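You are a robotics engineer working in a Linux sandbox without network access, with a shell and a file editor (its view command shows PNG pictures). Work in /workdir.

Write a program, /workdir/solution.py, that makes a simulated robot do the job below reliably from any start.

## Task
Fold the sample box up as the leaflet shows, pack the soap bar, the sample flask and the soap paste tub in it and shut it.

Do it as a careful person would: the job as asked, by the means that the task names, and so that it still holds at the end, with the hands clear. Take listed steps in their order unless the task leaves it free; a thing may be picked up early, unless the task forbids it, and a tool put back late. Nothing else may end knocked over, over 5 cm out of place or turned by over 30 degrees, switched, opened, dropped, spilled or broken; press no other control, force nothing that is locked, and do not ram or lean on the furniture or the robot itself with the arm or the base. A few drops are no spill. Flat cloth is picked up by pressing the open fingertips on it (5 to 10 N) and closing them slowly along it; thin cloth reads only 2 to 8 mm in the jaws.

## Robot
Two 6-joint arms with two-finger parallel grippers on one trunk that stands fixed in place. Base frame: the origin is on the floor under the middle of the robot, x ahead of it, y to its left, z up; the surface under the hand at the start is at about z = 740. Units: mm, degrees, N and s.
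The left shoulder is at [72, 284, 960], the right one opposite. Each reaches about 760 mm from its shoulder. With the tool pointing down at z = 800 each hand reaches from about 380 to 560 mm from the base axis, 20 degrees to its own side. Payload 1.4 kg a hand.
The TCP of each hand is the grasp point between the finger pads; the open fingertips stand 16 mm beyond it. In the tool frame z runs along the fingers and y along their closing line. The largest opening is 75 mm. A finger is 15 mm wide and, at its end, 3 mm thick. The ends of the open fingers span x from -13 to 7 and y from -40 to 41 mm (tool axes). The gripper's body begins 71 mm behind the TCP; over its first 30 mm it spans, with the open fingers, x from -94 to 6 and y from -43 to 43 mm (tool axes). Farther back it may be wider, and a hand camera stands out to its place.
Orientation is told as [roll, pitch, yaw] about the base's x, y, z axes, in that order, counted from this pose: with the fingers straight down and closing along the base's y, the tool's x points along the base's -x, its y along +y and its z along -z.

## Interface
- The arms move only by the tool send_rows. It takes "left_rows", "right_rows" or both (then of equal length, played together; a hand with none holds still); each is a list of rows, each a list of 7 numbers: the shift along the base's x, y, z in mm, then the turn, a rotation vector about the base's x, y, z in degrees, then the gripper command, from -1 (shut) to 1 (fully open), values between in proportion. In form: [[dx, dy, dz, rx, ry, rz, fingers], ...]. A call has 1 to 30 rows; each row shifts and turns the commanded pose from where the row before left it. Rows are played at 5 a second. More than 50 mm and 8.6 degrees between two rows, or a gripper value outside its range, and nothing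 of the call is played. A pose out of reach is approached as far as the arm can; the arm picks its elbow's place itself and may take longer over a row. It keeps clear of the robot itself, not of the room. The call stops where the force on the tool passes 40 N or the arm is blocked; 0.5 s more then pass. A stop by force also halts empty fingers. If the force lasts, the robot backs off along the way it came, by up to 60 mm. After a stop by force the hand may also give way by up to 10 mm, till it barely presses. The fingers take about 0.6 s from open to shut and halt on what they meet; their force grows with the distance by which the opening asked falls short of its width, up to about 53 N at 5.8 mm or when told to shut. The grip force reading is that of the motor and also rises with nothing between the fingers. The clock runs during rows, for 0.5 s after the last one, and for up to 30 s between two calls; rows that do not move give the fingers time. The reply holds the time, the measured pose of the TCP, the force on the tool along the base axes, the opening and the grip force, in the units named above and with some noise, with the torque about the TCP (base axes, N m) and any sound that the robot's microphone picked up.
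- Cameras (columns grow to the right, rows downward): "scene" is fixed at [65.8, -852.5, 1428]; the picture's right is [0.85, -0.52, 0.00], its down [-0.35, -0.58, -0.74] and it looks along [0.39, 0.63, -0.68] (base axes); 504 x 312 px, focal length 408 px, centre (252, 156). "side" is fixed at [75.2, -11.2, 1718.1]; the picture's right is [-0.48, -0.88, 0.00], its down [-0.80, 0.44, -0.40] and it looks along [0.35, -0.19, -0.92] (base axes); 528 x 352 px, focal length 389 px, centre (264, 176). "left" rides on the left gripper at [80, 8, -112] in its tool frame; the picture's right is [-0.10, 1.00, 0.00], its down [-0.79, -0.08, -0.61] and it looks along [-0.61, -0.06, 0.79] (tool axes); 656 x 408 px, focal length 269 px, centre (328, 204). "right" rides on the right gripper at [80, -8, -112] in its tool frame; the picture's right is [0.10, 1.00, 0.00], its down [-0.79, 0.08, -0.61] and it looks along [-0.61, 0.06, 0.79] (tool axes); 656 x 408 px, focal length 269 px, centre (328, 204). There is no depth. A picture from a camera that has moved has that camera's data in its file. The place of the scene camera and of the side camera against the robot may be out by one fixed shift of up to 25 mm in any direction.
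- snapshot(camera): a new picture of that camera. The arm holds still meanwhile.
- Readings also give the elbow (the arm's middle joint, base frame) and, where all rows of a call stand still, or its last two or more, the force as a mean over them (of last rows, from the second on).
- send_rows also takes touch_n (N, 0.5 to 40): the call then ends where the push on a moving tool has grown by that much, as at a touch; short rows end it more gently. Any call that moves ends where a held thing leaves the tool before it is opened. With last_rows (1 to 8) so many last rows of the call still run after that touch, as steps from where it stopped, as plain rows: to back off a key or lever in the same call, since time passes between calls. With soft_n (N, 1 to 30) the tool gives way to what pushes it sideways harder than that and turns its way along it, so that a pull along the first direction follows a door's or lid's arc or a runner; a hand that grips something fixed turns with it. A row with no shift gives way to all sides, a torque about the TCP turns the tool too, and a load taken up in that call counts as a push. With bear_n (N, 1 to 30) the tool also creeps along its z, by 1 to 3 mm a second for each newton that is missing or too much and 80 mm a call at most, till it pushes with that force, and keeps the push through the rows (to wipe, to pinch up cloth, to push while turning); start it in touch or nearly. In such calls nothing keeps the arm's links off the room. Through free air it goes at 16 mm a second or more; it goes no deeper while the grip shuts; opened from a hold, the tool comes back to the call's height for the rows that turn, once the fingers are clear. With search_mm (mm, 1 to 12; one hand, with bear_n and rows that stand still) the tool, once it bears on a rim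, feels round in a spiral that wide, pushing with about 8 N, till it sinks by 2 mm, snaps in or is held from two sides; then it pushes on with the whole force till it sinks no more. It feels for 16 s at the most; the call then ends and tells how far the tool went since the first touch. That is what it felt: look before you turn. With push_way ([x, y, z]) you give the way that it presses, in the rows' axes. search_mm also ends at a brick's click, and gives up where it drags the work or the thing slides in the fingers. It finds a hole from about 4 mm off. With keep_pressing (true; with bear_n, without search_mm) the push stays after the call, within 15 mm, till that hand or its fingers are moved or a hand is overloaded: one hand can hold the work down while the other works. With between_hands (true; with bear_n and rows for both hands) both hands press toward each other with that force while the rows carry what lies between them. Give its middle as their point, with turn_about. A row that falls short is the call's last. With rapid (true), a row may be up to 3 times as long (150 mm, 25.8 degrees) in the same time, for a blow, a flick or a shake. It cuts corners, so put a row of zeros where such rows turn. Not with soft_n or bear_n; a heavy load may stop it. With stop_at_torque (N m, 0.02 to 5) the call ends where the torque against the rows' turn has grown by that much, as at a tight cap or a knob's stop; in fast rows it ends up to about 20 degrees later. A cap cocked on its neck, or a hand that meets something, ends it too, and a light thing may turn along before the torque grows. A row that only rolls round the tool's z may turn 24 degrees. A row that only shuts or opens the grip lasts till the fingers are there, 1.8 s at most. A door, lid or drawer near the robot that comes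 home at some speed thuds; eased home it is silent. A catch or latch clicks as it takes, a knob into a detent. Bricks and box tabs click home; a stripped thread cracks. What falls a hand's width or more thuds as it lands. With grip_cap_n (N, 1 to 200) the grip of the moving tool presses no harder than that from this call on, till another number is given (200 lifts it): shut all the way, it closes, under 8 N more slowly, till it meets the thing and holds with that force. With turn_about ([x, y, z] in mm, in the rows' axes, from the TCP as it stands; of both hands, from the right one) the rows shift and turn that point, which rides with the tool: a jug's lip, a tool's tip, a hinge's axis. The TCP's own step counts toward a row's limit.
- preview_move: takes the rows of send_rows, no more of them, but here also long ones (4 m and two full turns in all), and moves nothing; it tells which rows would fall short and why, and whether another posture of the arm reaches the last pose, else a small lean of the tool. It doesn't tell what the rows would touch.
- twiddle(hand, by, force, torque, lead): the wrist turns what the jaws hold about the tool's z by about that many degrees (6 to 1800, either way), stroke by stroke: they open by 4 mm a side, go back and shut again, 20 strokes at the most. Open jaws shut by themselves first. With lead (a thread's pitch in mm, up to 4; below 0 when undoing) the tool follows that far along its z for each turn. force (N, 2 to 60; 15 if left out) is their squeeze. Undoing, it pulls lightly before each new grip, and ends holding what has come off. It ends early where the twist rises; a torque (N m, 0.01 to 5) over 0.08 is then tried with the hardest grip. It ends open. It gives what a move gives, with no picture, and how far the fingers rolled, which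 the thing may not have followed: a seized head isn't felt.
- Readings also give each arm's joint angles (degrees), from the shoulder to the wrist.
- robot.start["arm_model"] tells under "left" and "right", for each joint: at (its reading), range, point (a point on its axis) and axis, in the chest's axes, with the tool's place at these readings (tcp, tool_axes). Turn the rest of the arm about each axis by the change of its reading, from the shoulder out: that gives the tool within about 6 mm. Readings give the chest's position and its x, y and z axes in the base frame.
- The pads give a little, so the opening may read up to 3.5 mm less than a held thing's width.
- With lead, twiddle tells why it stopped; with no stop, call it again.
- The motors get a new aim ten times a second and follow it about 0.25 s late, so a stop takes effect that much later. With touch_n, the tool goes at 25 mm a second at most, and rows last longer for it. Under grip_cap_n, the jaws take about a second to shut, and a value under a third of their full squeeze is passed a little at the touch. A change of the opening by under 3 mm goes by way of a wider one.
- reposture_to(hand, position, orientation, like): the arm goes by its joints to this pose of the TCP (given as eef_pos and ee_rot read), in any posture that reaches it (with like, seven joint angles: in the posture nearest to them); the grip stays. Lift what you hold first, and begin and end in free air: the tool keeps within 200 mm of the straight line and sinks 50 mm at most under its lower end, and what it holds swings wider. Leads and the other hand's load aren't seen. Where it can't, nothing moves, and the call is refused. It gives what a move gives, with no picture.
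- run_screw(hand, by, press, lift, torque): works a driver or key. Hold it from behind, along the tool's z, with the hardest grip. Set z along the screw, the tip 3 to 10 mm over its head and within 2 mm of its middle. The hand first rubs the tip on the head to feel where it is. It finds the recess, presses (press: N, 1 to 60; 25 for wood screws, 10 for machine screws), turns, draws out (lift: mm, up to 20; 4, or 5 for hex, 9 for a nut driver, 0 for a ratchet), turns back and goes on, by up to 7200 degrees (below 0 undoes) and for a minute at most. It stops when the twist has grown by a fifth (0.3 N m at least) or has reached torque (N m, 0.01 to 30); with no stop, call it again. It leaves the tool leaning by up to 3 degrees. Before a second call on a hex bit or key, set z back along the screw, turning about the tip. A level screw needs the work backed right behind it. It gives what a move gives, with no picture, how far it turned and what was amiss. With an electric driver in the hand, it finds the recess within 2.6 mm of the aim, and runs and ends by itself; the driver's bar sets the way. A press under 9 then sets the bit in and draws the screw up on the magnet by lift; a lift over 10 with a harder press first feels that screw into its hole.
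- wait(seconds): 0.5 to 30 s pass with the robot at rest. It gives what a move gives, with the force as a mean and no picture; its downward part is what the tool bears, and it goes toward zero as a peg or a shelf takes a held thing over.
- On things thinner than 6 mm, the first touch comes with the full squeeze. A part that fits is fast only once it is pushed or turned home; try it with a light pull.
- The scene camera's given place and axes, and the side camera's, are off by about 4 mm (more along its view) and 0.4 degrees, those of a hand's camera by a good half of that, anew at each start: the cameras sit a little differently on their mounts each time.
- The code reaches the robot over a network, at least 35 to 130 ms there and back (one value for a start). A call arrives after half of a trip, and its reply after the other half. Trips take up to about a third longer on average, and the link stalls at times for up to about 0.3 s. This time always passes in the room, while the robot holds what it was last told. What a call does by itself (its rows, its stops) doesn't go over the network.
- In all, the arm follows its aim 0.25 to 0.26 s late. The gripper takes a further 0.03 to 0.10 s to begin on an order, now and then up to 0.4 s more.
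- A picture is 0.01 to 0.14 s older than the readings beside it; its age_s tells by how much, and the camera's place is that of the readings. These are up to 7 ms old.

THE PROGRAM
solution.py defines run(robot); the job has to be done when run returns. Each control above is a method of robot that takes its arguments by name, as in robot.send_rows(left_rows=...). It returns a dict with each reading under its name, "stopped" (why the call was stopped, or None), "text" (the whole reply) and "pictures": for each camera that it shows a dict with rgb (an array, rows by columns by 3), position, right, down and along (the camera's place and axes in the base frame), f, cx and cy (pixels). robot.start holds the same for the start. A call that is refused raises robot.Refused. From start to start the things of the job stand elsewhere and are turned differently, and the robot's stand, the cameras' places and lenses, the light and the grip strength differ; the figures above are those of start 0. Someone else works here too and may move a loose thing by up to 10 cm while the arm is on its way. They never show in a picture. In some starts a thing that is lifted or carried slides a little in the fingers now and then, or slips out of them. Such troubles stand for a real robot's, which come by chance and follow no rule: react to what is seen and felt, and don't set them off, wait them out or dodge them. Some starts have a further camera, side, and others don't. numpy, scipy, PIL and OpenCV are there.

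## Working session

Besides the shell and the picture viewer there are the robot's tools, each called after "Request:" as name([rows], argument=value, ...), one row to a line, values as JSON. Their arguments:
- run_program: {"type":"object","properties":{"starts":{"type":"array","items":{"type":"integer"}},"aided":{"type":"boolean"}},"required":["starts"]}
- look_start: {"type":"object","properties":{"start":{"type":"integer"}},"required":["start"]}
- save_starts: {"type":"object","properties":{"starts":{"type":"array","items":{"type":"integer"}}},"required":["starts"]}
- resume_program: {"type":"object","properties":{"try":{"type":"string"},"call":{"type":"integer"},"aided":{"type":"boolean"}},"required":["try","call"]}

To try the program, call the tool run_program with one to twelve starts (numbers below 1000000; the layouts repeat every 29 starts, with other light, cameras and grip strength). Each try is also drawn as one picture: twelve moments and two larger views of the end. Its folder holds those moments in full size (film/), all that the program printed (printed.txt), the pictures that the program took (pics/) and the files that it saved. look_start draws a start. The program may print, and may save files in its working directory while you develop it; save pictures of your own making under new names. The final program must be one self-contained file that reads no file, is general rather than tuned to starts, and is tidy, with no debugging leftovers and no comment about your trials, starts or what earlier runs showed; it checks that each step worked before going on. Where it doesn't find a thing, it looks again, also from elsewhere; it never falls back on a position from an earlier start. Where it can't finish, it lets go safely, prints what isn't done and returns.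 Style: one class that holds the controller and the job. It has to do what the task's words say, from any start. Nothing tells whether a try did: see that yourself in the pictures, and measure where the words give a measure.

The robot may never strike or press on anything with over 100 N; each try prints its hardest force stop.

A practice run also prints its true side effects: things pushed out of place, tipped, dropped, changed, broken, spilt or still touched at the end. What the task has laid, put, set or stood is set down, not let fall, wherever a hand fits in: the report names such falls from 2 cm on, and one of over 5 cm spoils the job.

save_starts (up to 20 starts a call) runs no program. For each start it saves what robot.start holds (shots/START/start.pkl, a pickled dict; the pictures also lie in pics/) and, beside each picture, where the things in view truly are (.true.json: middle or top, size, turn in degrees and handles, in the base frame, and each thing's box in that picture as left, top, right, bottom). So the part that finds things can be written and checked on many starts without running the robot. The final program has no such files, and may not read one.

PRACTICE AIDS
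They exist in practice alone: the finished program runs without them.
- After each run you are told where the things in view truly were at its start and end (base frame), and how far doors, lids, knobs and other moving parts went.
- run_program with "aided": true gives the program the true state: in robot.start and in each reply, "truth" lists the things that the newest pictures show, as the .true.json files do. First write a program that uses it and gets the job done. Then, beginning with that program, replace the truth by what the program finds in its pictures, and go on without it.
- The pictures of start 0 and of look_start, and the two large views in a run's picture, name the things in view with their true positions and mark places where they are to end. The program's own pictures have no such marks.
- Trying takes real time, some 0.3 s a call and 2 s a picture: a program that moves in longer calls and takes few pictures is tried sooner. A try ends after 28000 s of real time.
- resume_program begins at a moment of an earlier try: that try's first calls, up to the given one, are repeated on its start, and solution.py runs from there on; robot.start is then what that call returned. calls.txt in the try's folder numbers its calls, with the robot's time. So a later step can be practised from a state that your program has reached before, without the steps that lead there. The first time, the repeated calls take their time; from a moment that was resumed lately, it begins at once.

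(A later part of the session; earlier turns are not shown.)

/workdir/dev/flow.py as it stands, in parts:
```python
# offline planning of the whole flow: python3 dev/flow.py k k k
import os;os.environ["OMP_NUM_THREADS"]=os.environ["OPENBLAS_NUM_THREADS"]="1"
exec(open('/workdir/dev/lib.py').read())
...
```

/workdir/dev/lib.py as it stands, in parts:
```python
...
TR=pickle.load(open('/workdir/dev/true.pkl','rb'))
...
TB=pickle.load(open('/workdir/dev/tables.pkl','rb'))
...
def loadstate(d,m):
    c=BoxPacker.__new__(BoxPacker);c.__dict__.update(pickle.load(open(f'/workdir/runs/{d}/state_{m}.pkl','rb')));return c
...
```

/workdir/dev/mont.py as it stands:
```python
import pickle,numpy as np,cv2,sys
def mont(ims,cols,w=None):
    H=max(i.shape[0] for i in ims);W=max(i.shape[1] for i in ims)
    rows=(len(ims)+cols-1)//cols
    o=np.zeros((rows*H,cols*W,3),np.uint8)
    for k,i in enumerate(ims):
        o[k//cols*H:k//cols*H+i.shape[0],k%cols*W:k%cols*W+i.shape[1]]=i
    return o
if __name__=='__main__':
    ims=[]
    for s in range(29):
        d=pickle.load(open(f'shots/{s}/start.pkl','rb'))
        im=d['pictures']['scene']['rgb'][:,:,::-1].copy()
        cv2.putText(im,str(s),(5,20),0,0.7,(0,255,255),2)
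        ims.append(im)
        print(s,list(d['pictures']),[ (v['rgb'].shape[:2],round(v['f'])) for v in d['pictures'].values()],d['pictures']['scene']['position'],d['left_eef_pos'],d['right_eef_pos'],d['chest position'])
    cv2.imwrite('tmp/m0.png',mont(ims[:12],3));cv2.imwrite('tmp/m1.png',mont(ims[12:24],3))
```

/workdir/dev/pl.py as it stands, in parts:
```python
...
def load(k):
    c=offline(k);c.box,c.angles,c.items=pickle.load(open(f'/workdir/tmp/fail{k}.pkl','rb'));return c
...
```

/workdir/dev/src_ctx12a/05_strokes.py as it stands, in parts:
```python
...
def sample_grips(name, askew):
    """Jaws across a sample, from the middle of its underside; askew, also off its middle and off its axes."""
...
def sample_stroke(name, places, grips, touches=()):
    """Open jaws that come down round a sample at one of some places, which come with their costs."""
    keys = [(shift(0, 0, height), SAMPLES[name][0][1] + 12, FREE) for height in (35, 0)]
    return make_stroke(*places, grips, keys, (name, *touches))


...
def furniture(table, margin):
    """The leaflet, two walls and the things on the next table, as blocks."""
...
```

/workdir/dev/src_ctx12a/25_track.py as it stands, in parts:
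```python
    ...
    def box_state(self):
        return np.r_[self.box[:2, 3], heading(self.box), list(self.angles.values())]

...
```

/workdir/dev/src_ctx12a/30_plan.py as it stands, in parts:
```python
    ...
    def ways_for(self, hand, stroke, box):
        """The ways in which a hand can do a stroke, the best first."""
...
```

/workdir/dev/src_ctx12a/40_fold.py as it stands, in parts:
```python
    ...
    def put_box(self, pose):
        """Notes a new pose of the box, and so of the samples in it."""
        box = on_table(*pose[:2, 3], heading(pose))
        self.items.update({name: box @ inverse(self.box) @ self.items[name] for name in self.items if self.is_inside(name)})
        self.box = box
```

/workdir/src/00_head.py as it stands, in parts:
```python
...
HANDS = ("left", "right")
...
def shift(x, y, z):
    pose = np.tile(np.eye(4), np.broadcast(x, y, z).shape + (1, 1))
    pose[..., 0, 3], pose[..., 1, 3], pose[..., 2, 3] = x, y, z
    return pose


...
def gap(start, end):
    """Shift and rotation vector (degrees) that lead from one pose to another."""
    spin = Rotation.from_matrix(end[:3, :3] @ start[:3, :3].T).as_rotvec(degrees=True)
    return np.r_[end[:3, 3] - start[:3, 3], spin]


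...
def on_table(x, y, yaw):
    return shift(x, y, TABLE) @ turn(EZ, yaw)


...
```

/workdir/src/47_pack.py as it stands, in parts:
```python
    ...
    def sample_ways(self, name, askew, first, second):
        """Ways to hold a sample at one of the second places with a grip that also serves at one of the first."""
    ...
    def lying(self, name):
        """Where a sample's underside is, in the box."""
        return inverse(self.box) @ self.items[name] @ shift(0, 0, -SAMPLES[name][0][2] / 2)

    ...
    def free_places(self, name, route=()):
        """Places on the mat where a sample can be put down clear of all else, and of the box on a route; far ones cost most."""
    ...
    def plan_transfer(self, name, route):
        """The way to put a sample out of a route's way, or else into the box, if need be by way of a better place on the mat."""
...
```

```bash
cd /workdir; cat dev/devtail.py | head -70; grep -n "def furniture" -A16 src/*.py; grep -n "^MAT\|^BODY\|^SAMPLES" -A3 src/*.py; cat src/20_calib.py; python3 - <<'E'
import json
for k in (209,6,64):
  try:
    for t in json.load(open(f'shots/{k}/pics/000_scene.true.json')):
        print(k,str(t)[:200]) if any(s in str(t)[:60] for s in('tub','leaflet')) else 0
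  except Exception as e: print(k,e)
E
```

```text
import pickle, time, os, sys
DRY=globals().get('DRY');MODE='log'
np.set_printoptions(precision=1, suppress=True, linewidth=200)
SH={'inner wall':'iw','wall top':'wt','front wall':'fw','back wall':'bw','lid':'lid','lid flap':'flap','left side':'Ls','right side':'Rs','left front ear':'Lfe','right front ear':'Rfe','left back ear':'Lbe','right back ear':'Rbe','left lid wing':'Lw','right lid wing':'Rw'}
class Link:
    def __init__(s, robot, owner): s.r=robot; s.o=owner; s.start=robot.start; s.Refused=robot.Refused
    def __getattr__(s, name):
        def call(**k):
            try: r=getattr(s.r,name)(**k)
            except s.Refused as e: s.o.p('!! refused',name,str(e)[:150]);raise
            s.o.calls+=1
            if 'truth' in r:
                s.o.seen=r['truth']
                for t in r['truth']: s.o.T[t['name'].replace('sample box ','')]=t
            if r.get('stopped') or 'out of reach' in r['text']: s.o.p(s.o.calls,'stop',(r['stopped'] or '')[8:200],*[l[:150] for l in r['text'].split('\n') if 'reach' in l],*['w%.1f g%.0f'%(r[h+'_width'],r[h+'_gripper_force']) for h in HANDS],s.o.truth())
            return r
        return call
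class Dev(BoxPacker):
    def __init__(s, robot, state=None):
        s.calls=0; s.T={}; s.seen=robot.start.get('truth',[])
        for t in s.seen: s.T[t['name'].replace('sample box ','')]=t
        if state: s.__dict__.update(pickle.loads(state)); s.robot=Link(robot,s)
        else: super().__init__(Link(robot,s))
        s.log=open('log.txt','w')
        for a in s.arms.values(): a.__dict__.setdefault('load',np.zeros((0,3)));a.push=np.r_[a.push,0,0][:6]
    def p(s,*a): print(*a,file=s.log,flush=True)
    def mark(s,name):
        pickle.dump({k:v for k,v in s.__dict__.items() if k not in('robot','log','fit')},open(f'state_{name}.pkl','wb'))
        s.p('MARK',name,'call',s.calls)
    def truth(s):
        o=[]
        for t in s.seen:
            n=t['name'].replace('sample box ','')
            if n in SH and (abs(t['now'])>0.5 or (SH[n]+'=')[:3] in getattr(s,'told',{})): o.append('%s=%.0f'%(SH[n],t['now']+1e-3))
            if n in SAMPLES or 'leaflet' in n: o.append('%s(%d %d %d y%d t%d)'%(n[-3:],*t['centre'],t['yaw'],t['tilt']))
            if t['name']=='sample box': o.append('box(%d %d %d y%d t%d)'%(*t['centre'],t['yaw'],t['tilt']))
        new=[x for x in sorted(o) if s.__dict__.setdefault('told',{}).get(x[:3])!=x];s.told.update({x[:3]:x for x in new})
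        return ' '.join(new)
    def true_place(s):
        b=s.T['sample box'];return np.array([*b['centre'][:2],b['yaw']])
    def play(s,tracks,**k):
        for h,t in tracks.items():
            m=min(leeway(q) for q,*_ in t)
            if m<2: s.p('!! leeway',h,round(m),min((q for q,*_ in t),key=leeway))
            assert m>-25
        q0={h:s.read_joints(h) for h in tracks}
        try: return super().play(tracks,**k)
        finally:
            with open('moves.pk','ab') as f:
                for h in tracks: a=s.arms[h];pickle.dump((h,sys._getframe(1).f_code.co_name,q0[h],s.read_joints(h),joints_for(h,a.sent@shift(0,0,TIP)),a.way,a.push,a.aim-s.true_joints(h),len(tracks[h])),f)
            r=s.reading;B=inverse(s.box) if s.box is not None else np.eye(4)
            extra=[l for l in r['text'].split('\n') if not l.startswith(('left_','right_','chest','clock','left joints','right joints')) and 'mean' not in l and 'stops so far' not in l]
            s.p(s.calls,r['clock'],*['%s aim%s e%s F%s w%.1f g%.0f'%(h[0].upper(),(B@s.aim(h))[:3,3].round().astype(int),gap(B@s.aim(h),B@s.tip(h))[:3],(B[:3,:3]@r[h+'_ft_force']).round().astype(int),r[h+'_width'],r[h+'_gripper_force']) for h in tracks],*extra,s.truth())
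    def look(s,camera):
        v=super().look(camera)
        pickle.dump(dict({k:x for k,x in v.items() if k not in('image','mat','hidden','covered','plain','edges')},angles=s.angles,T=s.T,seen=s.seen,box=s.box,arms=s.arms,reading={k:x for k,x in s.reading.items() if k!='pictures'}),open('v%03d_%s.pkl'%(s.calls,camera),'wb'))
        v['file']='v%03d_%s.pkl'%(s.calls,camera);s.p(s.calls,'look',camera,s.truth())
        return v
    def find_mount(s,*a):
        if not DRY: super().find_mount(*a)
    def fit_blank(s,view,guess,reach):
        if DRY: return guess,0,0
        t=time.process_time();o=super().fit_blank(view,guess,reach);s.p('  fit_blank seen',o[2],gap(guess,o[0]),'%.1fs'%(time.process_time()-t));return o
    def calibrate(s):
        super().calibrate();s.p('  calib',s.box_state()[:3],*[s.arms[h].error[:6] for h in HANDS])
    def survey(s):
        super().survey()
        for x in s.sightings: del x.view
        s.scene_pose=1
src/05_strokes.py:114:def furniture(table, margin):
src/05_strokes.py-115-    """The leaflet, two walls and the things on the next table, as blocks."""
src/05_strokes.py-116-    board = table @ shift(-96, 0, 0) @ turn(EY, 36)
src/05_strokes.py-117-    blocks = [(board, (0, -212, 0), (20, 212, 330)), (board, (0, -170, 0), (200, 170, 330)), (table, (100, -999, -700), (999, 999, 999)),
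src/05_strokes.py-118-              (table, (-999, 535, -700), (999, 999, 999)), (table, (-380, -999, -700), (999, -565, 170))]
src/05_strokes.py-119-    return [(pose, np.subtract(low, margin), np.add(high, margin)) for pose, low, high in blocks]
src/05_strokes.py-120-
src/05_strokes.py-121-
src/00_head.py:42:BODY = [(np.eye(4), (-400, -450, 790), (182, 450, 875)), (np.eye(4), (0, -45, 0), (105, 45, 1800)),
src/00_head.py-43-        (np.eye(4), (0, 240, 860), (120, 360, 1010)), (np.eye(4), (0, -360, 860), (120, -240, 1010))]
src/00_head.py-44-REST = np.array([-10.0, -12, 95, 80, 90, 0])
src/00_head.py-45-FINGER_BALLS = np.array([(-6, 12, -66, 13), (-45, 12, -68, 12), (-84, 12, -78, 12), (-2, 6, -38, 8), (-17, 5, -36, 7),
--
src/00_head.py:55:MAT = np.array([(100, -545), (100, -210), (-96, -210), (-96, 210), (100, 210), (100, 535), (-450, 535), (-450, -545)], float)
src/00_head.py-56-# Each panel: its parent, the middle of its crease, the way it lies from there, its half length and its width.
src/00_head.py-57-PANELS = {
src/00_head.py-58-    "left side": ("floor", (-91.5, 0), 180, 78.2, 49), "right side": ("floor", (91.5, 0), 0, 78.2, 49),
--
src/00_head.py:71:SAMPLES = {"sample flask": ((100, 42, 21), (-18, 0, 18), 44), "soap bar": ((78, 50, 22), (-33, 33), -18),
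src/00_head.py-72-           "soap paste tub": ((55, 55, 21), (-44, 44, -40, 40), -20)}
src/00_head.py-73-# The colours of each sample: a hue, how far it may be off, and the least saturation.
src/00_head.py-74-HUES = {"sample flask": ((210, 22, 0.5), (355, 12, 0.5)), "soap bar": ((130, 25, 0.45),), "soap paste tub": ((22, 11, 0.45),)}
    # ---- the cameras

    def look(self, camera):
        """A new picture, with the camera's pose as well as it is known."""
        view = dict(self.robot.snapshot(camera=camera)["pictures"][camera])
        if camera in HANDS:
            view["pose"] = self.tip(camera) @ self.arms[camera].mount
        else:
            view["pose"] = frame(np.c_[view["right"], view["down"], view["along"]], view["position"] + self.scene_shift)
        self.balance(camera, view)
        find_edges(view, self.own_parts(camera, view))
        return view

    def balance(self, camera, view):
        """Evens out a picture's colours by those of the card, since the light may change at any time."""
        image = view["rgb"].astype(np.float32)
        white = self.whites.get(camera, np.median(image[image.min(2) >= np.percentile(image.min(2), 80)], 0) + 1)
        if self.box is not None:
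            colours = sample(image, project(view, view["pose"], face_points(self.box_state())), 0)
            colours = colours[is_card(colours * 210 / white)]
            if len(colours) > 30:
                white = self.whites[camera] = np.median(colours / colours[:, 1:2], 0) * np.percentile(colours[:, 1], 80)
        view["image"] = np.float32(image * 170 / white)

    def own_parts(self, camera, view):
        """Where a camera sees the robot's arms."""
        mask = np.zeros(view["rgb"].shape[:2], np.uint8)
        for hand, arm in self.arms.items():
            width = self.reading[hand + "_width"]
            if hand == camera:
                mask |= finger_mask(view, arm.mount, width)
                continue
            centres, radii = arm_balls(hand, self.true_joints(hand), width)
            centres = carry(inverse(view["pose"]) @ arm.stand, centres)
            for centre, radius in zip(centres, radii):
                if centre[2] > 2 * radius:
                    cv2.fillConvexPoly(mask, np.int32(project(view, np.eye(4), centre + (radius + 3) * COMPASS)), 1)
        return mask

    def find_mount(self, hand, views):
        """Finds how a camera sits on its hand from the silhouettes of the open fingers."""
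        shade = np.log(np.max([view["rgb"].max(2) for view in views], 0).astype(np.float32) + 5)
        ends = [(a * (1, side, 1), b * (1, side, 1), side) for side in (1, -1) for a, b in zip(FINGER, FINGER[1:])]
        points = np.array([a + (b - a) * t - TIP * EZ for a, b, _ in ends for t in np.linspace(0.2, 0.8, 6)])
        ways = np.repeat([unit(b - a) * side for a, b, side in ends], 6, 0)
        mount = self.arms[hand].mount

        def pixels(step, where=points):
            return project(views[0], nudge(mount, step), where)

        normals = unit(pixels(np.zeros(6), points + ways) - pixels(np.zeros(6)))[:, ::-1] * (-1, 1)
        trials = np.c_[np.mgrid[-8:9, -7:8, -8:9].reshape(3, -1).T, np.zeros((17 * 15 * 17, 3))]
        spots = project(views[0], mount, points - trials[:, None, :3])
        contrast = sample(shade, spots + 2 * normals, 0) - sample(shade, spots - 2 * normals, 0)
        step = trials[np.clip(contrast, -0.4, 0.4).sum(1).argmax()]
        across = np.arange(-3, 3.1, 0.5)
        for _ in range(3):
            values = np.exp(sample(shade, pixels(step)[:, None] + across[:, None] * normals[:, None], 0))
            rise = np.clip(np.diff(values), 1e-3, None) ** 2
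            found = pixels(step) + normals * (rise @ (across[1:] - 0.25) / rise.sum(1))[:, None]
            trust = np.clip((values[:, -1] / values[:, 0] - 1.2) * 2, 0, 1)
            step = least_squares(lambda s: np.r_[trust * ((pixels(s) - found) * normals).sum(1), s / (3, 3, 3, .1, .1, .1)],
                                 step, loss="soft_l1", f_scale=0.5).x
        self.arms[hand].mount = nudge(mount, step)

    @staticmethod
    def card_edges(view):
        """Pixels where pale card borders on the green mat, with normals toward the mat."""
        image = cv2.GaussianBlur(view["image"], (0, 0), 0.7)
        red = image[..., 0]
        slope = np.dstack([cv2.Sobel(red, -1, 1, 0), cv2.Sobel(red, -1, 0, 1)]) / 8
        steep = np.linalg.norm(slope, axis=2)
        rows, columns = np.nonzero(steep > 4)
        pixels, normals = np.c_[columns, rows][:32000].astype(float), -unit(slope[rows, columns])[:32000]
        before, here, after = sample(steep, pixels + np.array([-1, 0, 1])[:, None, None] * normals)
        inner, outer = sample(image, pixels + np.array([-3.5, 4.5])[:, None, None] * normals)
        keep = ((here >= before) & (here > after) & (inner[:, 0] > 1.35 * outer[:, 0]) & (inner.max(1) < 1.3 * inner.min(1))
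                & (outer[:, 1] * inner[:, 0] > 1.17 * outer[:, 0] * inner[:, 1])
                & (outer[:, 1] * inner[:, 2] > 1.05 * outer[:, 2] * inner[:, 1]))
        peak = 0.5 * (before - after)[keep] / (before - 2 * here + after)[keep]
        return pixels[keep] + peak[:, None] * normals[keep], normals[keep]

    def fit_blank(self, view, guess, reach):
        """A camera's pose against the flat blank, searched within a reach (mm) of the guess.

        Gives the pose, its information matrix and the length of the outline that was seen.
        """
        pixels, normals = self.card_edges(view)
        if len(pixels) < 60:
            return guess, np.zeros((6, 6)), 0
        pixels, normals = pixels[::len(pixels) // 900 + 1], normals[::len(pixels) // 900 + 1]
        points, outward = outline_points(1.5).swapaxes(0, 1)
        tree = cKDTree(np.c_[points[:, :2], 25 * outward[:, :2]])

        def laid(camera):
            spots = unproject(view, camera, pixels, CARD)[:, :2]
            along = unproject(view, camera, pixels + normals[:, ::-1] * (1, -1), CARD)[:, :2] - spots
            return spots, unit(along)[:, ::-1] * (1, -1)

        def refine(camera, gates):
            for gate in gates:
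                spots, ways = laid(camera)
                nearest = tree.query(np.c_[spots, 25 * ways])[1]
                close = ((np.linalg.norm(spots - points[nearest, :2], axis=1) < gate)
                         & ((ways * outward[nearest, :2]).sum(1) > 0.9))
                if close.sum() < 30:
                    return camera, np.zeros((6, 6)), 0
                edge, out = points[nearest[close]], outward[nearest[close]]
                edge[:, 2] -= 0.8 * CARD * (((camera[:3, 3] - edge) * out).sum(1) > 0)
                across = unit(project(view, camera, edge + np.cross(EZ, out)) - project(view, camera, edge))[:, ::-1] * (1, -1)

                def misfit(step):
                    moved = nudge(camera, step)
                    return np.r_[((project(view, moved, edge) - pixels[close]) * across).sum(1),
                                 gap(guess, moved) * gate / (60, 60, 60, 15, 15, 15)]

                result = least_squares(misfit, np.zeros(6), loss="cauchy", f_scale=gate / 3, max_nfev=8)
                camera = nudge(camera, result.x)
            seen = 6 * len(np.unique(nearest[close][np.abs(result.fun[:-6]) < 1] // 4))
            return camera, result.jac[:-6].T @ result.jac[:-6] * 300 / close.sum(), seen

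        spots, ways = (part[::4] for part in laid(guess))
        centre = np.r_[np.median(spots, 0), 0]
        offsets = np.mgrid[-reach:reach + 1:6, -reach:reach + 1:6].reshape(2, -1).T
        starts = []
        for yaw in np.arange(-(reach // 18), reach // 18 + 1) * 3:
            spin = shift(*centre) @ turn(EZ, yaw) @ shift(*-centre)
            trial = spots @ spin[:2, :2].T + spin[:2, 3] + offsets[:, None]
            facing = np.broadcast_to(25 * ways @ spin[:2, :2].T, trial.shape)
            cost = np.minimum(tree.query(np.dstack([trial, facing]), distance_upper_bound=16)[0], 16).mean(1)
            starts.append((cost.min(), shift(*offsets[cost.argmin()], 0) @ spin @ guess))
        starts = [guess] + [pose for _, pose in sorted(starts, key=lambda start: start[0])[:3]]
        return max((refine(pose, (22, 14, 9, 5, 3, 2)) for pose in starts), key=lambda fit: fit[2])

    def sight_blank(self, hand, view, reach):
        """Adds a hand camera's sight of the flat blank to the calibration."""
        arm, q = self.arms[hand], self.read_joints(hand)
        camera, information, seen = self.fit_blank(view, inverse(self.box) @ self.tip(hand) @ arm.mount, reach)
        if seen > 250:
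            spread = np.linalg.inv(information + 1e-6 * np.eye(6)) + np.diag([0.7, 0.7, 0.7, 0.15, 0.15, 0.15]) ** 2
            self.sightings.append(SimpleNamespace(hand=hand, q=q, terms=self.error_terms(hand, q, arm.play), camera=camera, view=view,
                                                  read=forward(hand, q)[:3, 3], weight=np.linalg.cholesky(np.linalg.inv(spread)).T))
            self.calibrate()

    def calibrate(self):
        """Fits both arms' errors (joints, then stand) and the blank's place to all sightings."""
        usual = np.r_[np.zeros(6), 0.1, 0.1, 0.5, 0.5, 0.2, 0.13, 0.04, 0.04, 0.12, 0.08, np.zeros(6)]
        scatter = np.r_[0.6, 1.5, 1.5, 3, 2, 2, 0.1, 0.15, 0.3, 0.3, np.full(6, 0.05), 15, 15, 10, 0.5, 0.7, 0.5]
        middle = np.array([350.0, 0, 800])
        start = np.concatenate([self.arms[hand].error for hand in HANDS] + [self.box_state()[:3]])

        def stand(error):
            return nudge(shift(*middle), error[16:]) @ shift(*-middle)

        def misfit(x):
            errors = dict(zip(HANDS, x[:44].reshape(2, 22)))
            parts = [(errors[hand] - usual) / scatter for hand in HANDS]
            for s in self.sightings:
                tip = stand(errors[s.hand]) @ forward(s.hand, s.q + s.terms @ errors[s.hand][:16])
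                camera = inverse(on_table(*x[44:])) @ tip @ self.arms[s.hand].mount
                parts += [s.weight @ gap(s.camera, camera), (tip[:3, 3] - s.read) / 15]
            return np.concatenate([*parts, (x - start)[44:] / 100])

        x = least_squares(misfit, start, loss="soft_l1", f_scale=2, max_nfev=10, x_scale="jac").x
        for hand, error in zip(HANDS, x[:44].reshape(2, 22)):
            arm, before = self.arms[hand], self.true_joints(hand)
            arm.error, arm.stand = error, stand(error)
            arm.aim = arm.aim + self.true_joints(hand) - before
        self.box = on_table(*x[44:])

    def circle_blank(self, hand):
        """Shows the blank to a hand's camera in postures as unlike as can be."""
        ways = self.ways_for(hand, view_stroke((0, -10, 0), (220, 280)), self.box)
        ways, rim = [way for way in ways if way.cost < ways[0].cost + 1.6], outline_points(10)[:, 0]
        rim = rim[carry(inverse(self.table) @ self.box, rim)[:, 0] > MAT[:, 0].min()]
        sights = [self.in_sight(hand, way.q, rim).sum() for way in ways]
        ways, used = [way for way, sight in zip(ways, sights) if sight >= min(14, np.median(sights))], []
        way = max(ways, key=lambda way: way.grip[2, 3] - 40 * way.cost, default=None)
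        for _ in ways[:6]:
            self.travel(hand, way.q[0])
            view = self.look(hand)
            if not used:
                self.find_mount(hand, [view, self.robot.start["pictures"][hand]])
            self.sight_blank(hand, view, 18 if any(s.hand == hand for s in self.sightings) else 54)
            used.append(way.q[0])
            way = max(ways, key=lambda way: np.linalg.norm((way.q - used) * (1, 1, 1, 1, 1.5, 0.7), axis=1).min())
        self.travel(hand, REST)

    def survey(self):
        """Finds the table and the blank, and calibrates both arms and the fixed camera on the blank while it lies still."""
        first = self.look("scene")
        self.room = furniture(on_table(*find_table([first])), 35)
        for hand in HANDS:
            self.travel(hand, REST, 75)
        scenes = [first, self.look("scene")]
        self.table = on_table(*find_table(scenes))
        self.room = furniture(self.table, 35)
        for _ in range(3):
            place = find_blank(scenes[-1:], self.table)
            self.box, self.sightings = on_table(*place), []
            before, _, seen = self.fit_blank(scenes[-1], inverse(self.box) @ first["pose"], 18)
            for hand in HANDS:
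                self.circle_blank(hand)
            scenes.append(self.look("scene"))
            camera, _, still_seen = self.fit_blank(scenes[-1], before, 18)
            drift = np.subtract(*(project(first, pose, np.array([-150 * EY, 250 * EY])) for pose in (before, camera)))
            still = still_seen > 150 if seen > 250 else np.abs(find_blank(scenes[-1:], self.table) - place).max() < 15
            if still and len(self.sightings) > 5 and np.linalg.norm(drift) < 4:
                break
        self.scene_shift = carry(self.box, 70 * EY) - carry(first["pose"] @ inverse(camera), 70 * EY)
        for view in scenes:
            view["pose"] = shift(*self.scene_shift) @ view["pose"]
        views = [dict(sighting.view, pose=self.box @ sighting.camera) for sighting in self.sightings] + scenes
        self.table = on_table(*find_table(views))
        self.room = furniture(self.table, 10)
        for view in scenes:
            self.spot_samples(view)
        for name in SAMPLES:
            if name not in self.items:
                with suppress(InterruptedError):
                    self.find_sample(name)

64 [Errno 2] No such file or directory: 'shots/64/pics/000_scene.true.json'
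```

```bash
cd /workdir; grep -n "tub" runs/096_start64/log.txt | cut -c1-220 | tail -12; head -c 900 shots/209/pics/000_scene.true.json
```

```text
1115:892 2204.0 L aim[-46 -19  73] e[ 4.4 -0.  -0.3] F[ 2 -3  0] w53.2 g32 tub(393 150 817 y-78 t1)
1116:893 2204.9 L aim[-46 -19  73] e[0.1 1.9 0.4] F[1 0 0] w53.2 g32 tub(398 149 818 y-77 t0)
1117:894 2206.9 L aim[-46 -19  18] e[ 2.7 -0.3  1.1] F[0 0 2] w53.2 g32 tub(395 151 764 y-77 t1)
1118:895 2207.9 L aim[-46 -19  18] e[ 0.1  1.1 -0.1] F[0 1 1] w53.2 g32 tub(398 150 763 y-77 t0)
1119:896 2209.5 L aim[-46 -19   8] e[ 4.2 -2.6  0.5] F[1 1 7] w53.2 g32 tub(393 152 754 y-77 t1)
1121:898 2212.5 L aim[-46 -19   8] e[ 3.9 -2.1  1.1] F[ 1 -1 -1] w64.4 g0 tub(393 152 753 y-77 t0)
1157:926 2273.4 L aim[  21 -238  313] e[3.2 1.9 3.1] F[ 1  1 -2] w0.1 g44 Lbe=90 Rbe=90 lid=36 tub(394 152 753 y-77 t0)
1172:942 2297.9 R aim[ 0 87  7] e[-1.6 -1.8  0.1] F[6 1 1] w0.0 g44 ask(390 84 753 y17 t0) box(362 121 741 y-164 t0) bw=90 tub(394 153 753 y-76 t0)
1180:950 2311.3 L aim[  0 -24  77] e[-0.5  8.6  4. ] F[  3 -11   3] w74.7 g3 ask(390 82 754 y17 t0) bar(325 125 754 y15 t0) box(363 119 742 y-165 t0) bw=85 flap=115 lid=74 tub(394 152 754 y-76 t0)
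1181:951 2313.3 L aim[  0 -25  71] e[ 0.1  6.9 -0.6] F[-4 -1  2] w74.1 g2 Rw=93 ask(390 82 753 y16 t0) box(363 119 741 y-165 t0) bw=86 flap=112 lid=78 tub(394 152 753 y-76 t0)
1183:953 2317.3 L aim[  0 -27  59] e[ 0.5  5.3 -2.1] F[-3 -1  1] w74.1 g2 bw=87 lid=83 tub(395 152 753 y-76 t0)
1184:954 2319.5 L aim[  0 -42  63] e[-1.   3.2 -2.8] F[-4  3 -1] w46.8 g3 Lbe=90 Rbe=90 bw=91 flap=118 lid=78 tub(395 152 753 y-77 t0)
{"time_s": 0.0, "things": [{"name": "sample box", "centre": [421.0, 28.0, 741.0], "size": [183.0, 163.0, 3.0], "yaw": 46.0, "tilt": 0, "foot_top_z": [740.0, 743.0], "box": [190, 148, 290, 208]}, {"name": "soap bar", "centre": [612.0, -209.0, 751.0], "size": [78.0, 50.0, 22.0], "yaw": 79.0, "tilt": 0, "foot_top_z": [740.0, 762.0], "box": [268, 249, 313, 297]}, {"name": "sample box inside", "top": [420.0, 30.0, 743.0], "size": [156.0, 126.0], "yaw": 46.0}, {"name": "sample flask", "centre": [637.0, -32.0, 750.0], "size": [100.0, 42.0, 21.0], "yaw": -75.0, "tilt": 0, "foot_top_z": [740.0, 761.0], "box": [315, 193, 337, 231]}, {"name": "soap paste tub", "centre": [725.0, -109.0, 750.0], "size": [55.0, 55.0, 21.0], "yaw": 119.0, "tilt": 0, "foot_top_z": [740.0, 761.0], "box": [349, 234, 380, 262]}, {"name": "sample box left back ear", "centre": [264.0, 19.0, 741.0], "handles": [[256.0, 40.0, 
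```

```bash
cd /workdir; grep -n "MARK" runs/096_start64/log.txt | tail -9; grep -n "^[^0-9 ]" runs/096_start64/log.txt | tail -20 | cut -c1-200; grep -n "def trueroom" -A12 dev/devtail.py; grep -n "def setroom" -A5 dev/devtail.py
cat > dev/t1.py <<'E'
exec(open('/workdir/dev/lib.py').read())
import json
for t in json.load(open('/workdir/shots/209/pics/000_scene.true.json'))['things']:
    if 'leaflet' in t['name']: print(t)
print(TR[6][3].get('box folding leaflet'),TB[6])
for m in range(17,24):
    c=loadstate('096_start64',m)
    print(m,c.box_state()[:3],gap(np.eye(4),c.table),{k[-3:]:v[:3,3] for k,v in c.items.items()},c.T['box folding leaflet']['centre'],c.T['box folding leaflet']['yaw'])
E
python3 dev/t1.py
```

```text
803:MARK 15 call 645
866:MARK 16 call 697
927:MARK 17 call 744
967:MARK 18 call 775
1011:MARK 19 call 810
1052:MARK 20 call 842
1095:MARK 21 call 877
1135:MARK 22 call 908
1206:MARK 23 call 973
929:== STEP 18 pack the sample flask
967:MARK 18 call 775
968:cpu 6
969:== STEP 19 pack the soap bar
1011:MARK 19 call 810
1012:cpu 6
1013:== STEP 20 pack the soap bar
1052:MARK 20 call 842
1053:cpu 6
1054:== STEP 21 pack the soap paste tub
1095:MARK 21 call 877
1096:cpu 20
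1097:== STEP 22 pack the soap paste tub
1135:MARK 22 call 908
1136:cpu 8
1137:== STEP 23 shut the lid
1205:!! vision obs 7s [1.8 4.  0.6] bw=94(88) flap=63(85) Lw=55(95) Rw=69(93)
1206:MARK 23 call 973
1207:cpu 9
1208:END began 139 real 3179 cpu 237
116:def trueroom(c):
117-    for n in ('soap bar','sample flask','soap paste tub'):
118-        if n in c.T:
119-            t=c.T[n];c.items[n]=getattr(c,'off',np.eye(4))@shift(*t['centre'])@turn(EZ,t['yaw'])
120-def show(c,w):
121-    for x in (w,getattr(w,'hold',None)):
122-        if x: R=(x.base@x.grip);c.p('  way',x.hand,'cost %.2f'%x.cost,'base',x.base[:3,3],'z',R[:3,2],'x',R[:3,0])
123-def setroom(c,tb):
124-    P=c.table=on_table(*tb)
125-    c.room=furniture(P,10)
126-def trueangles(c):
127-    for n in PANELS:
128-        if n in c.T: c.angles[n]=c.T[n]['now']
123:def setroom(c,tb):
124-    P=c.table=on_table(*tb)
125-    c.room=furniture(P,10)
126-def trueangles(c):
127-    for n in PANELS:
128-        if n in c.T: c.angles[n]=c.T[n]['now']
None [568.  322.4  46. ]
17 [ 363.   120.9 -165.4] [574. 329. 740.   0.   0.  45.] {'bar': array([ 616. , -210.9,  751. ]), 'tub': array([ 721. , -111.2,  750.5]), 'ask': array([350.8, 507.1, 749.9])} [598.0, 297.0, 873.0] -44.0
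18 [ 363.6  122.  -165.5] [574. 329. 740.   0.   0.  45.] {'bar': array([ 606.5, -207.8,  751. ]), 'tub': array([ 721. , -111.2,  750.5]), 'ask': array([389.7,  86.1, 755.8])} [598.0, 297.0, 873.0] -44.0
19 [ 364.   121.8 -165.5] [574. 329. 740.   0.   0.  45.] {'tub': array([ 721. , -111.2,  750.5]), 'ask': array([390. ,  85.9, 755.8]), 'bar': array([ 572.5, -218.9,  748.6])} [598.0, 297.0, 873.0] -44.0
20 [ 364.1  122.  -165.5] [574. 329. 740.   0.   0.  45.] {'tub': array([ 729.5, -109.3,  750.5]), 'ask': array([390.2,  86.1, 755.8]), 'bar': array([326.1, 130.2, 751. ])} [598.0, 297.0, 873.0] -44.0
21 [ 363.9  121.6 -165.5] [574. 329. 740.   0.   0.  45.] {'ask': array([389.9,  85.8, 755.8]), 'bar': array([325.8, 129.8, 751. ]), 'tub': array([262. , 296.9, 750.5])} [598.0, 297.0, 873.0] -44.0
22 [ 362.7  121.4 -165.4] [574. 329. 740.   0.   0.  45.] {'ask': array([388.7,  85.6, 755.8]), 'bar': array([324.6, 129.6, 751. ]), 'tub': array([395.6, 153.3, 753.8])} [598.0, 297.0, 873.0] -44.0
23 [ 364.7  116.3 -165.3] [574. 329. 740.   0.   0.  45.] {'ask': array([390.9,  80.5, 755.8]), 'bar': array([326.7, 124.4, 751. ]), 'tub': array([397.6, 148.3, 753.8])} [598.0, 297.0, 873.0] -44.0
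```

```bash
cd /workdir; cat > dev/t2.py <<'E'
import os;os.environ["OMP_NUM_THREADS"]=os.environ["OPENBLAS_NUM_THREADS"]="1"
exec(open('/workdir/dev/lib.py').read())
from multiprocessing import Pool
N='soap paste tub'
def mk(p):
    c=loadstate('096_start64',20)
    c.put_box(on_table(373,129,-154));c.items[N]=shift(*p,750.5)
    return c
def f(p):
    c=mk(p);o=[p]
    for margin in (10,-20):
        c.room=furniture(c.table,margin)
        here,slots=([c.lying(N)],[0]),c.slots(N)
        for h in HANDS:
            w=c.ways_for(h,sample_stroke(N,here,sample_grips(N,True)),c.box)
            o.append((h,'pick',len(w),round(w[0].cost,1) if w else None))
            w=c.ways_for(h,sample_stroke(N,slots,sample_grips(N,False)),c.box)
            o.append((h,'put',len(w),round(w[0].cost,1) if w else None))
        st=c.sample_ways(N,False,slots,c.free_places(N));o.append(('stops',len({w.base.tobytes() for w in st})))
        w=c.plan_transfer(N,());o.append(None if not w else (w.hand,round(w.cost,1),(c.box@w.base)[:3,3]));o.append('\n')
    return o
with Pool(2) as P:
    for o in P.imap(f,[(725,-109),(735,-105),(745,-100),(715,-109)]): print(*o)
E
time python3 dev/t2.py; sed -n 1054,1075p runs/096_start64/log.txt | cut -c1-200; tail -5 runs/097_start209/calls.txt | cut -c1-200
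```

```text
(725, -109) ('left', 'pick', 0, None) ('left', 'put', 3240, np.float64(1.8)) ('right', 'pick', 4, np.float64(7.3)) ('right', 'put', 1260, np.float64(2.5)) ('stops', 254) ('right', np.float64(11.7), array([ 545.7, -187.2,  740. ])) 
 ('left', 'pick', 0, None) ('left', 'put', 3240, np.float64(1.8)) ('right', 'pick', 4, np.float64(7.3)) ('right', 'put', 1260, np.float64(2.5)) ('stops', 255) ('right', np.float64(11.9), array([ 545.7, -187.2,  740. ])) 

(735, -105) ('left', 'pick', 0, None) ('left', 'put', 3240, np.float64(1.8)) ('right', 'pick', 1, np.float64(9.1)) ('right', 'put', 1260, np.float64(2.5)) ('stops', 254) ('right', np.float64(13.5), array([ 545.7, -187.2,  740. ])) 
 ('left', 'pick', 0, None) ('left', 'put', 3240, np.float64(1.8)) ('right', 'pick', 1, np.float64(9.1)) ('right', 'put', 1260, np.float64(2.5)) ('stops', 255) ('right', np.float64(13.7), array([ 545.7, -187.2,  740. ])) 

(745, -100) ('left', 'pick', 0, None) ('left', 'put', 3240, np.float64(1.8)) ('right', 'pick', 0, None) ('right', 'put', 1260, np.float64(2.5)) ('stops', 254) None 
 ('left', 'pick', 0, None) ('left', 'put', 3240, np.float64(1.8)) ('right', 'pick', 0, None) ('right', 'put', 1260, np.float64(2.5)) ('stops', 255) None 

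(715, -109) ('left', 'pick', 0, None) ('left', 'put', 3240, np.float64(1.8)) ('right', 'pick', 22, np.float64(4.0)) ('right', 'put', 1260, np.float64(2.5)) ('stops', 254) ('right', np.float64(6.4), array([ 545.7, -187.2,  740. ])) 
 ('left', 'pick', 0, None) ('left', 'put', 3240, np.float64(1.8)) ('right', 'pick', 22, np.float64(4.0)) ('right', 'put', 1260, np.float64(2.5)) ('stops', 255) ('right', np.float64(6.5), array([ 545.7, -187.2,  740. ])) 

== STEP 21 pack the soap paste tub
843 2098.8 R aim[-221  310  124] e[ 2.9 -6.4 -6. ] F[6 1 0] w74.6 g0 
844 look right 
845 2103.2 R aim[192 425 315] e[ 3.2 -1.   2.1] F[-2  0  3] w74.6 g0 
  sample soap paste tub 1.00 [0.9 0.6 0.5]
  way right cost 11.29 base [  59.2 -189.1    0. ] z [-0.3 -0.7 -0.6] x [ 0.4  0.5 -0.8]
846 2123.5 R aim[-290  316   48] e[ 4.8 -4.2 -3.8] F[10  0  1] w74.6 g0 
847 look right 
  chks soap paste tub 1.00 [0.9 0.6 0.5] [-4.7  2.2  0.5] [0.  2.7 0.5]
848 2124.8 R aim[-290  314   38] e[-0.6 -2.1  4.8] F[-1  0  2] w74.6 g0 
849 2125.8 R aim[-290  314   38] e[-0.3 -0.6  2.7] F[4 0 1] w74.6 g0 
850 2127.0 R aim[-290  314   38] e[ 0.7 -0.8 -2.3] F[7 0 2] w74.6 g0 
851 2128.0 R aim[-290  314   38] e[-1.5 -0.5  1.9] F[-3 -1 -1] w74.6 g0 
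852 2129.6 R aim[-290  314   13] e[-4.1 -0.8 10.5] F[-1  1  2] w74.6 g0 
853 2130.6 R aim[-290  314   13] e[-1.7 -0.5  2.4] F[-1  0  3] w74.6 g0 
854 2132.9 R aim[-290  314   13] e[-0.7 -0.4  0.3] F[3 0 2] w53.9 g11 tub(724 -107 751 y119 t0)
855 2133.7 R aim[-290  314   13] e[-0.8 -0.4  0.3] F[ 3 -1  3] w53.9 g12 
856 2135.0 R aim[-290  314   13] e[-0.9 -0.4  0.3] F[3 0 3] w53.4 g38 
857 2136.2 R aim[-290  314   33] e[  5.7   0.  -12.3] F[-5  0 -3] w53.4 g38 tub(718 -109 758 y119 t2)
859 2144.5 R aim[  60 -189   33] e[ 7.2  0.3 -8.1] F[0 0 1] w52.8 g35 tub(252 288 762 y-166 t2)
860 2145.5 R aim[  60 -189   33] e[ 3.4 -1.2 -4.7] F[-1 -4 -2] w52.8 g35 tub(254 291 765 y-166 t1)
861 2146.6 R aim[  60 -189   33] e[ 0.9 -1.1 -3.3] F[-3 -6 -3] w52.8 g36 tub(257 292 766 y-166 t0)
942 2664.3 s snapshot
943 2668.8 s send_rows
944 2672.6 s send_rows
945 2672.8 s snapshot
946 2676.5 s send_rows
real	1m42.289s
user	3m3.445s
sys	0m14.812s
```

```bash
cd /workdir; python3 - <<'E'
from PIL import Image
fs=['991_scene','987_right','993_right','984_left']
im=Image.new('RGB',(1312,816))
for i,f in enumerate(fs): im.paste(Image.open(f'runs/097_start209/pics/{f}.png').resize((656,408)),(656*(i%2),408*(i//2)))
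im.save('tmp/m209.png')
E
```

```text
(no output)
```

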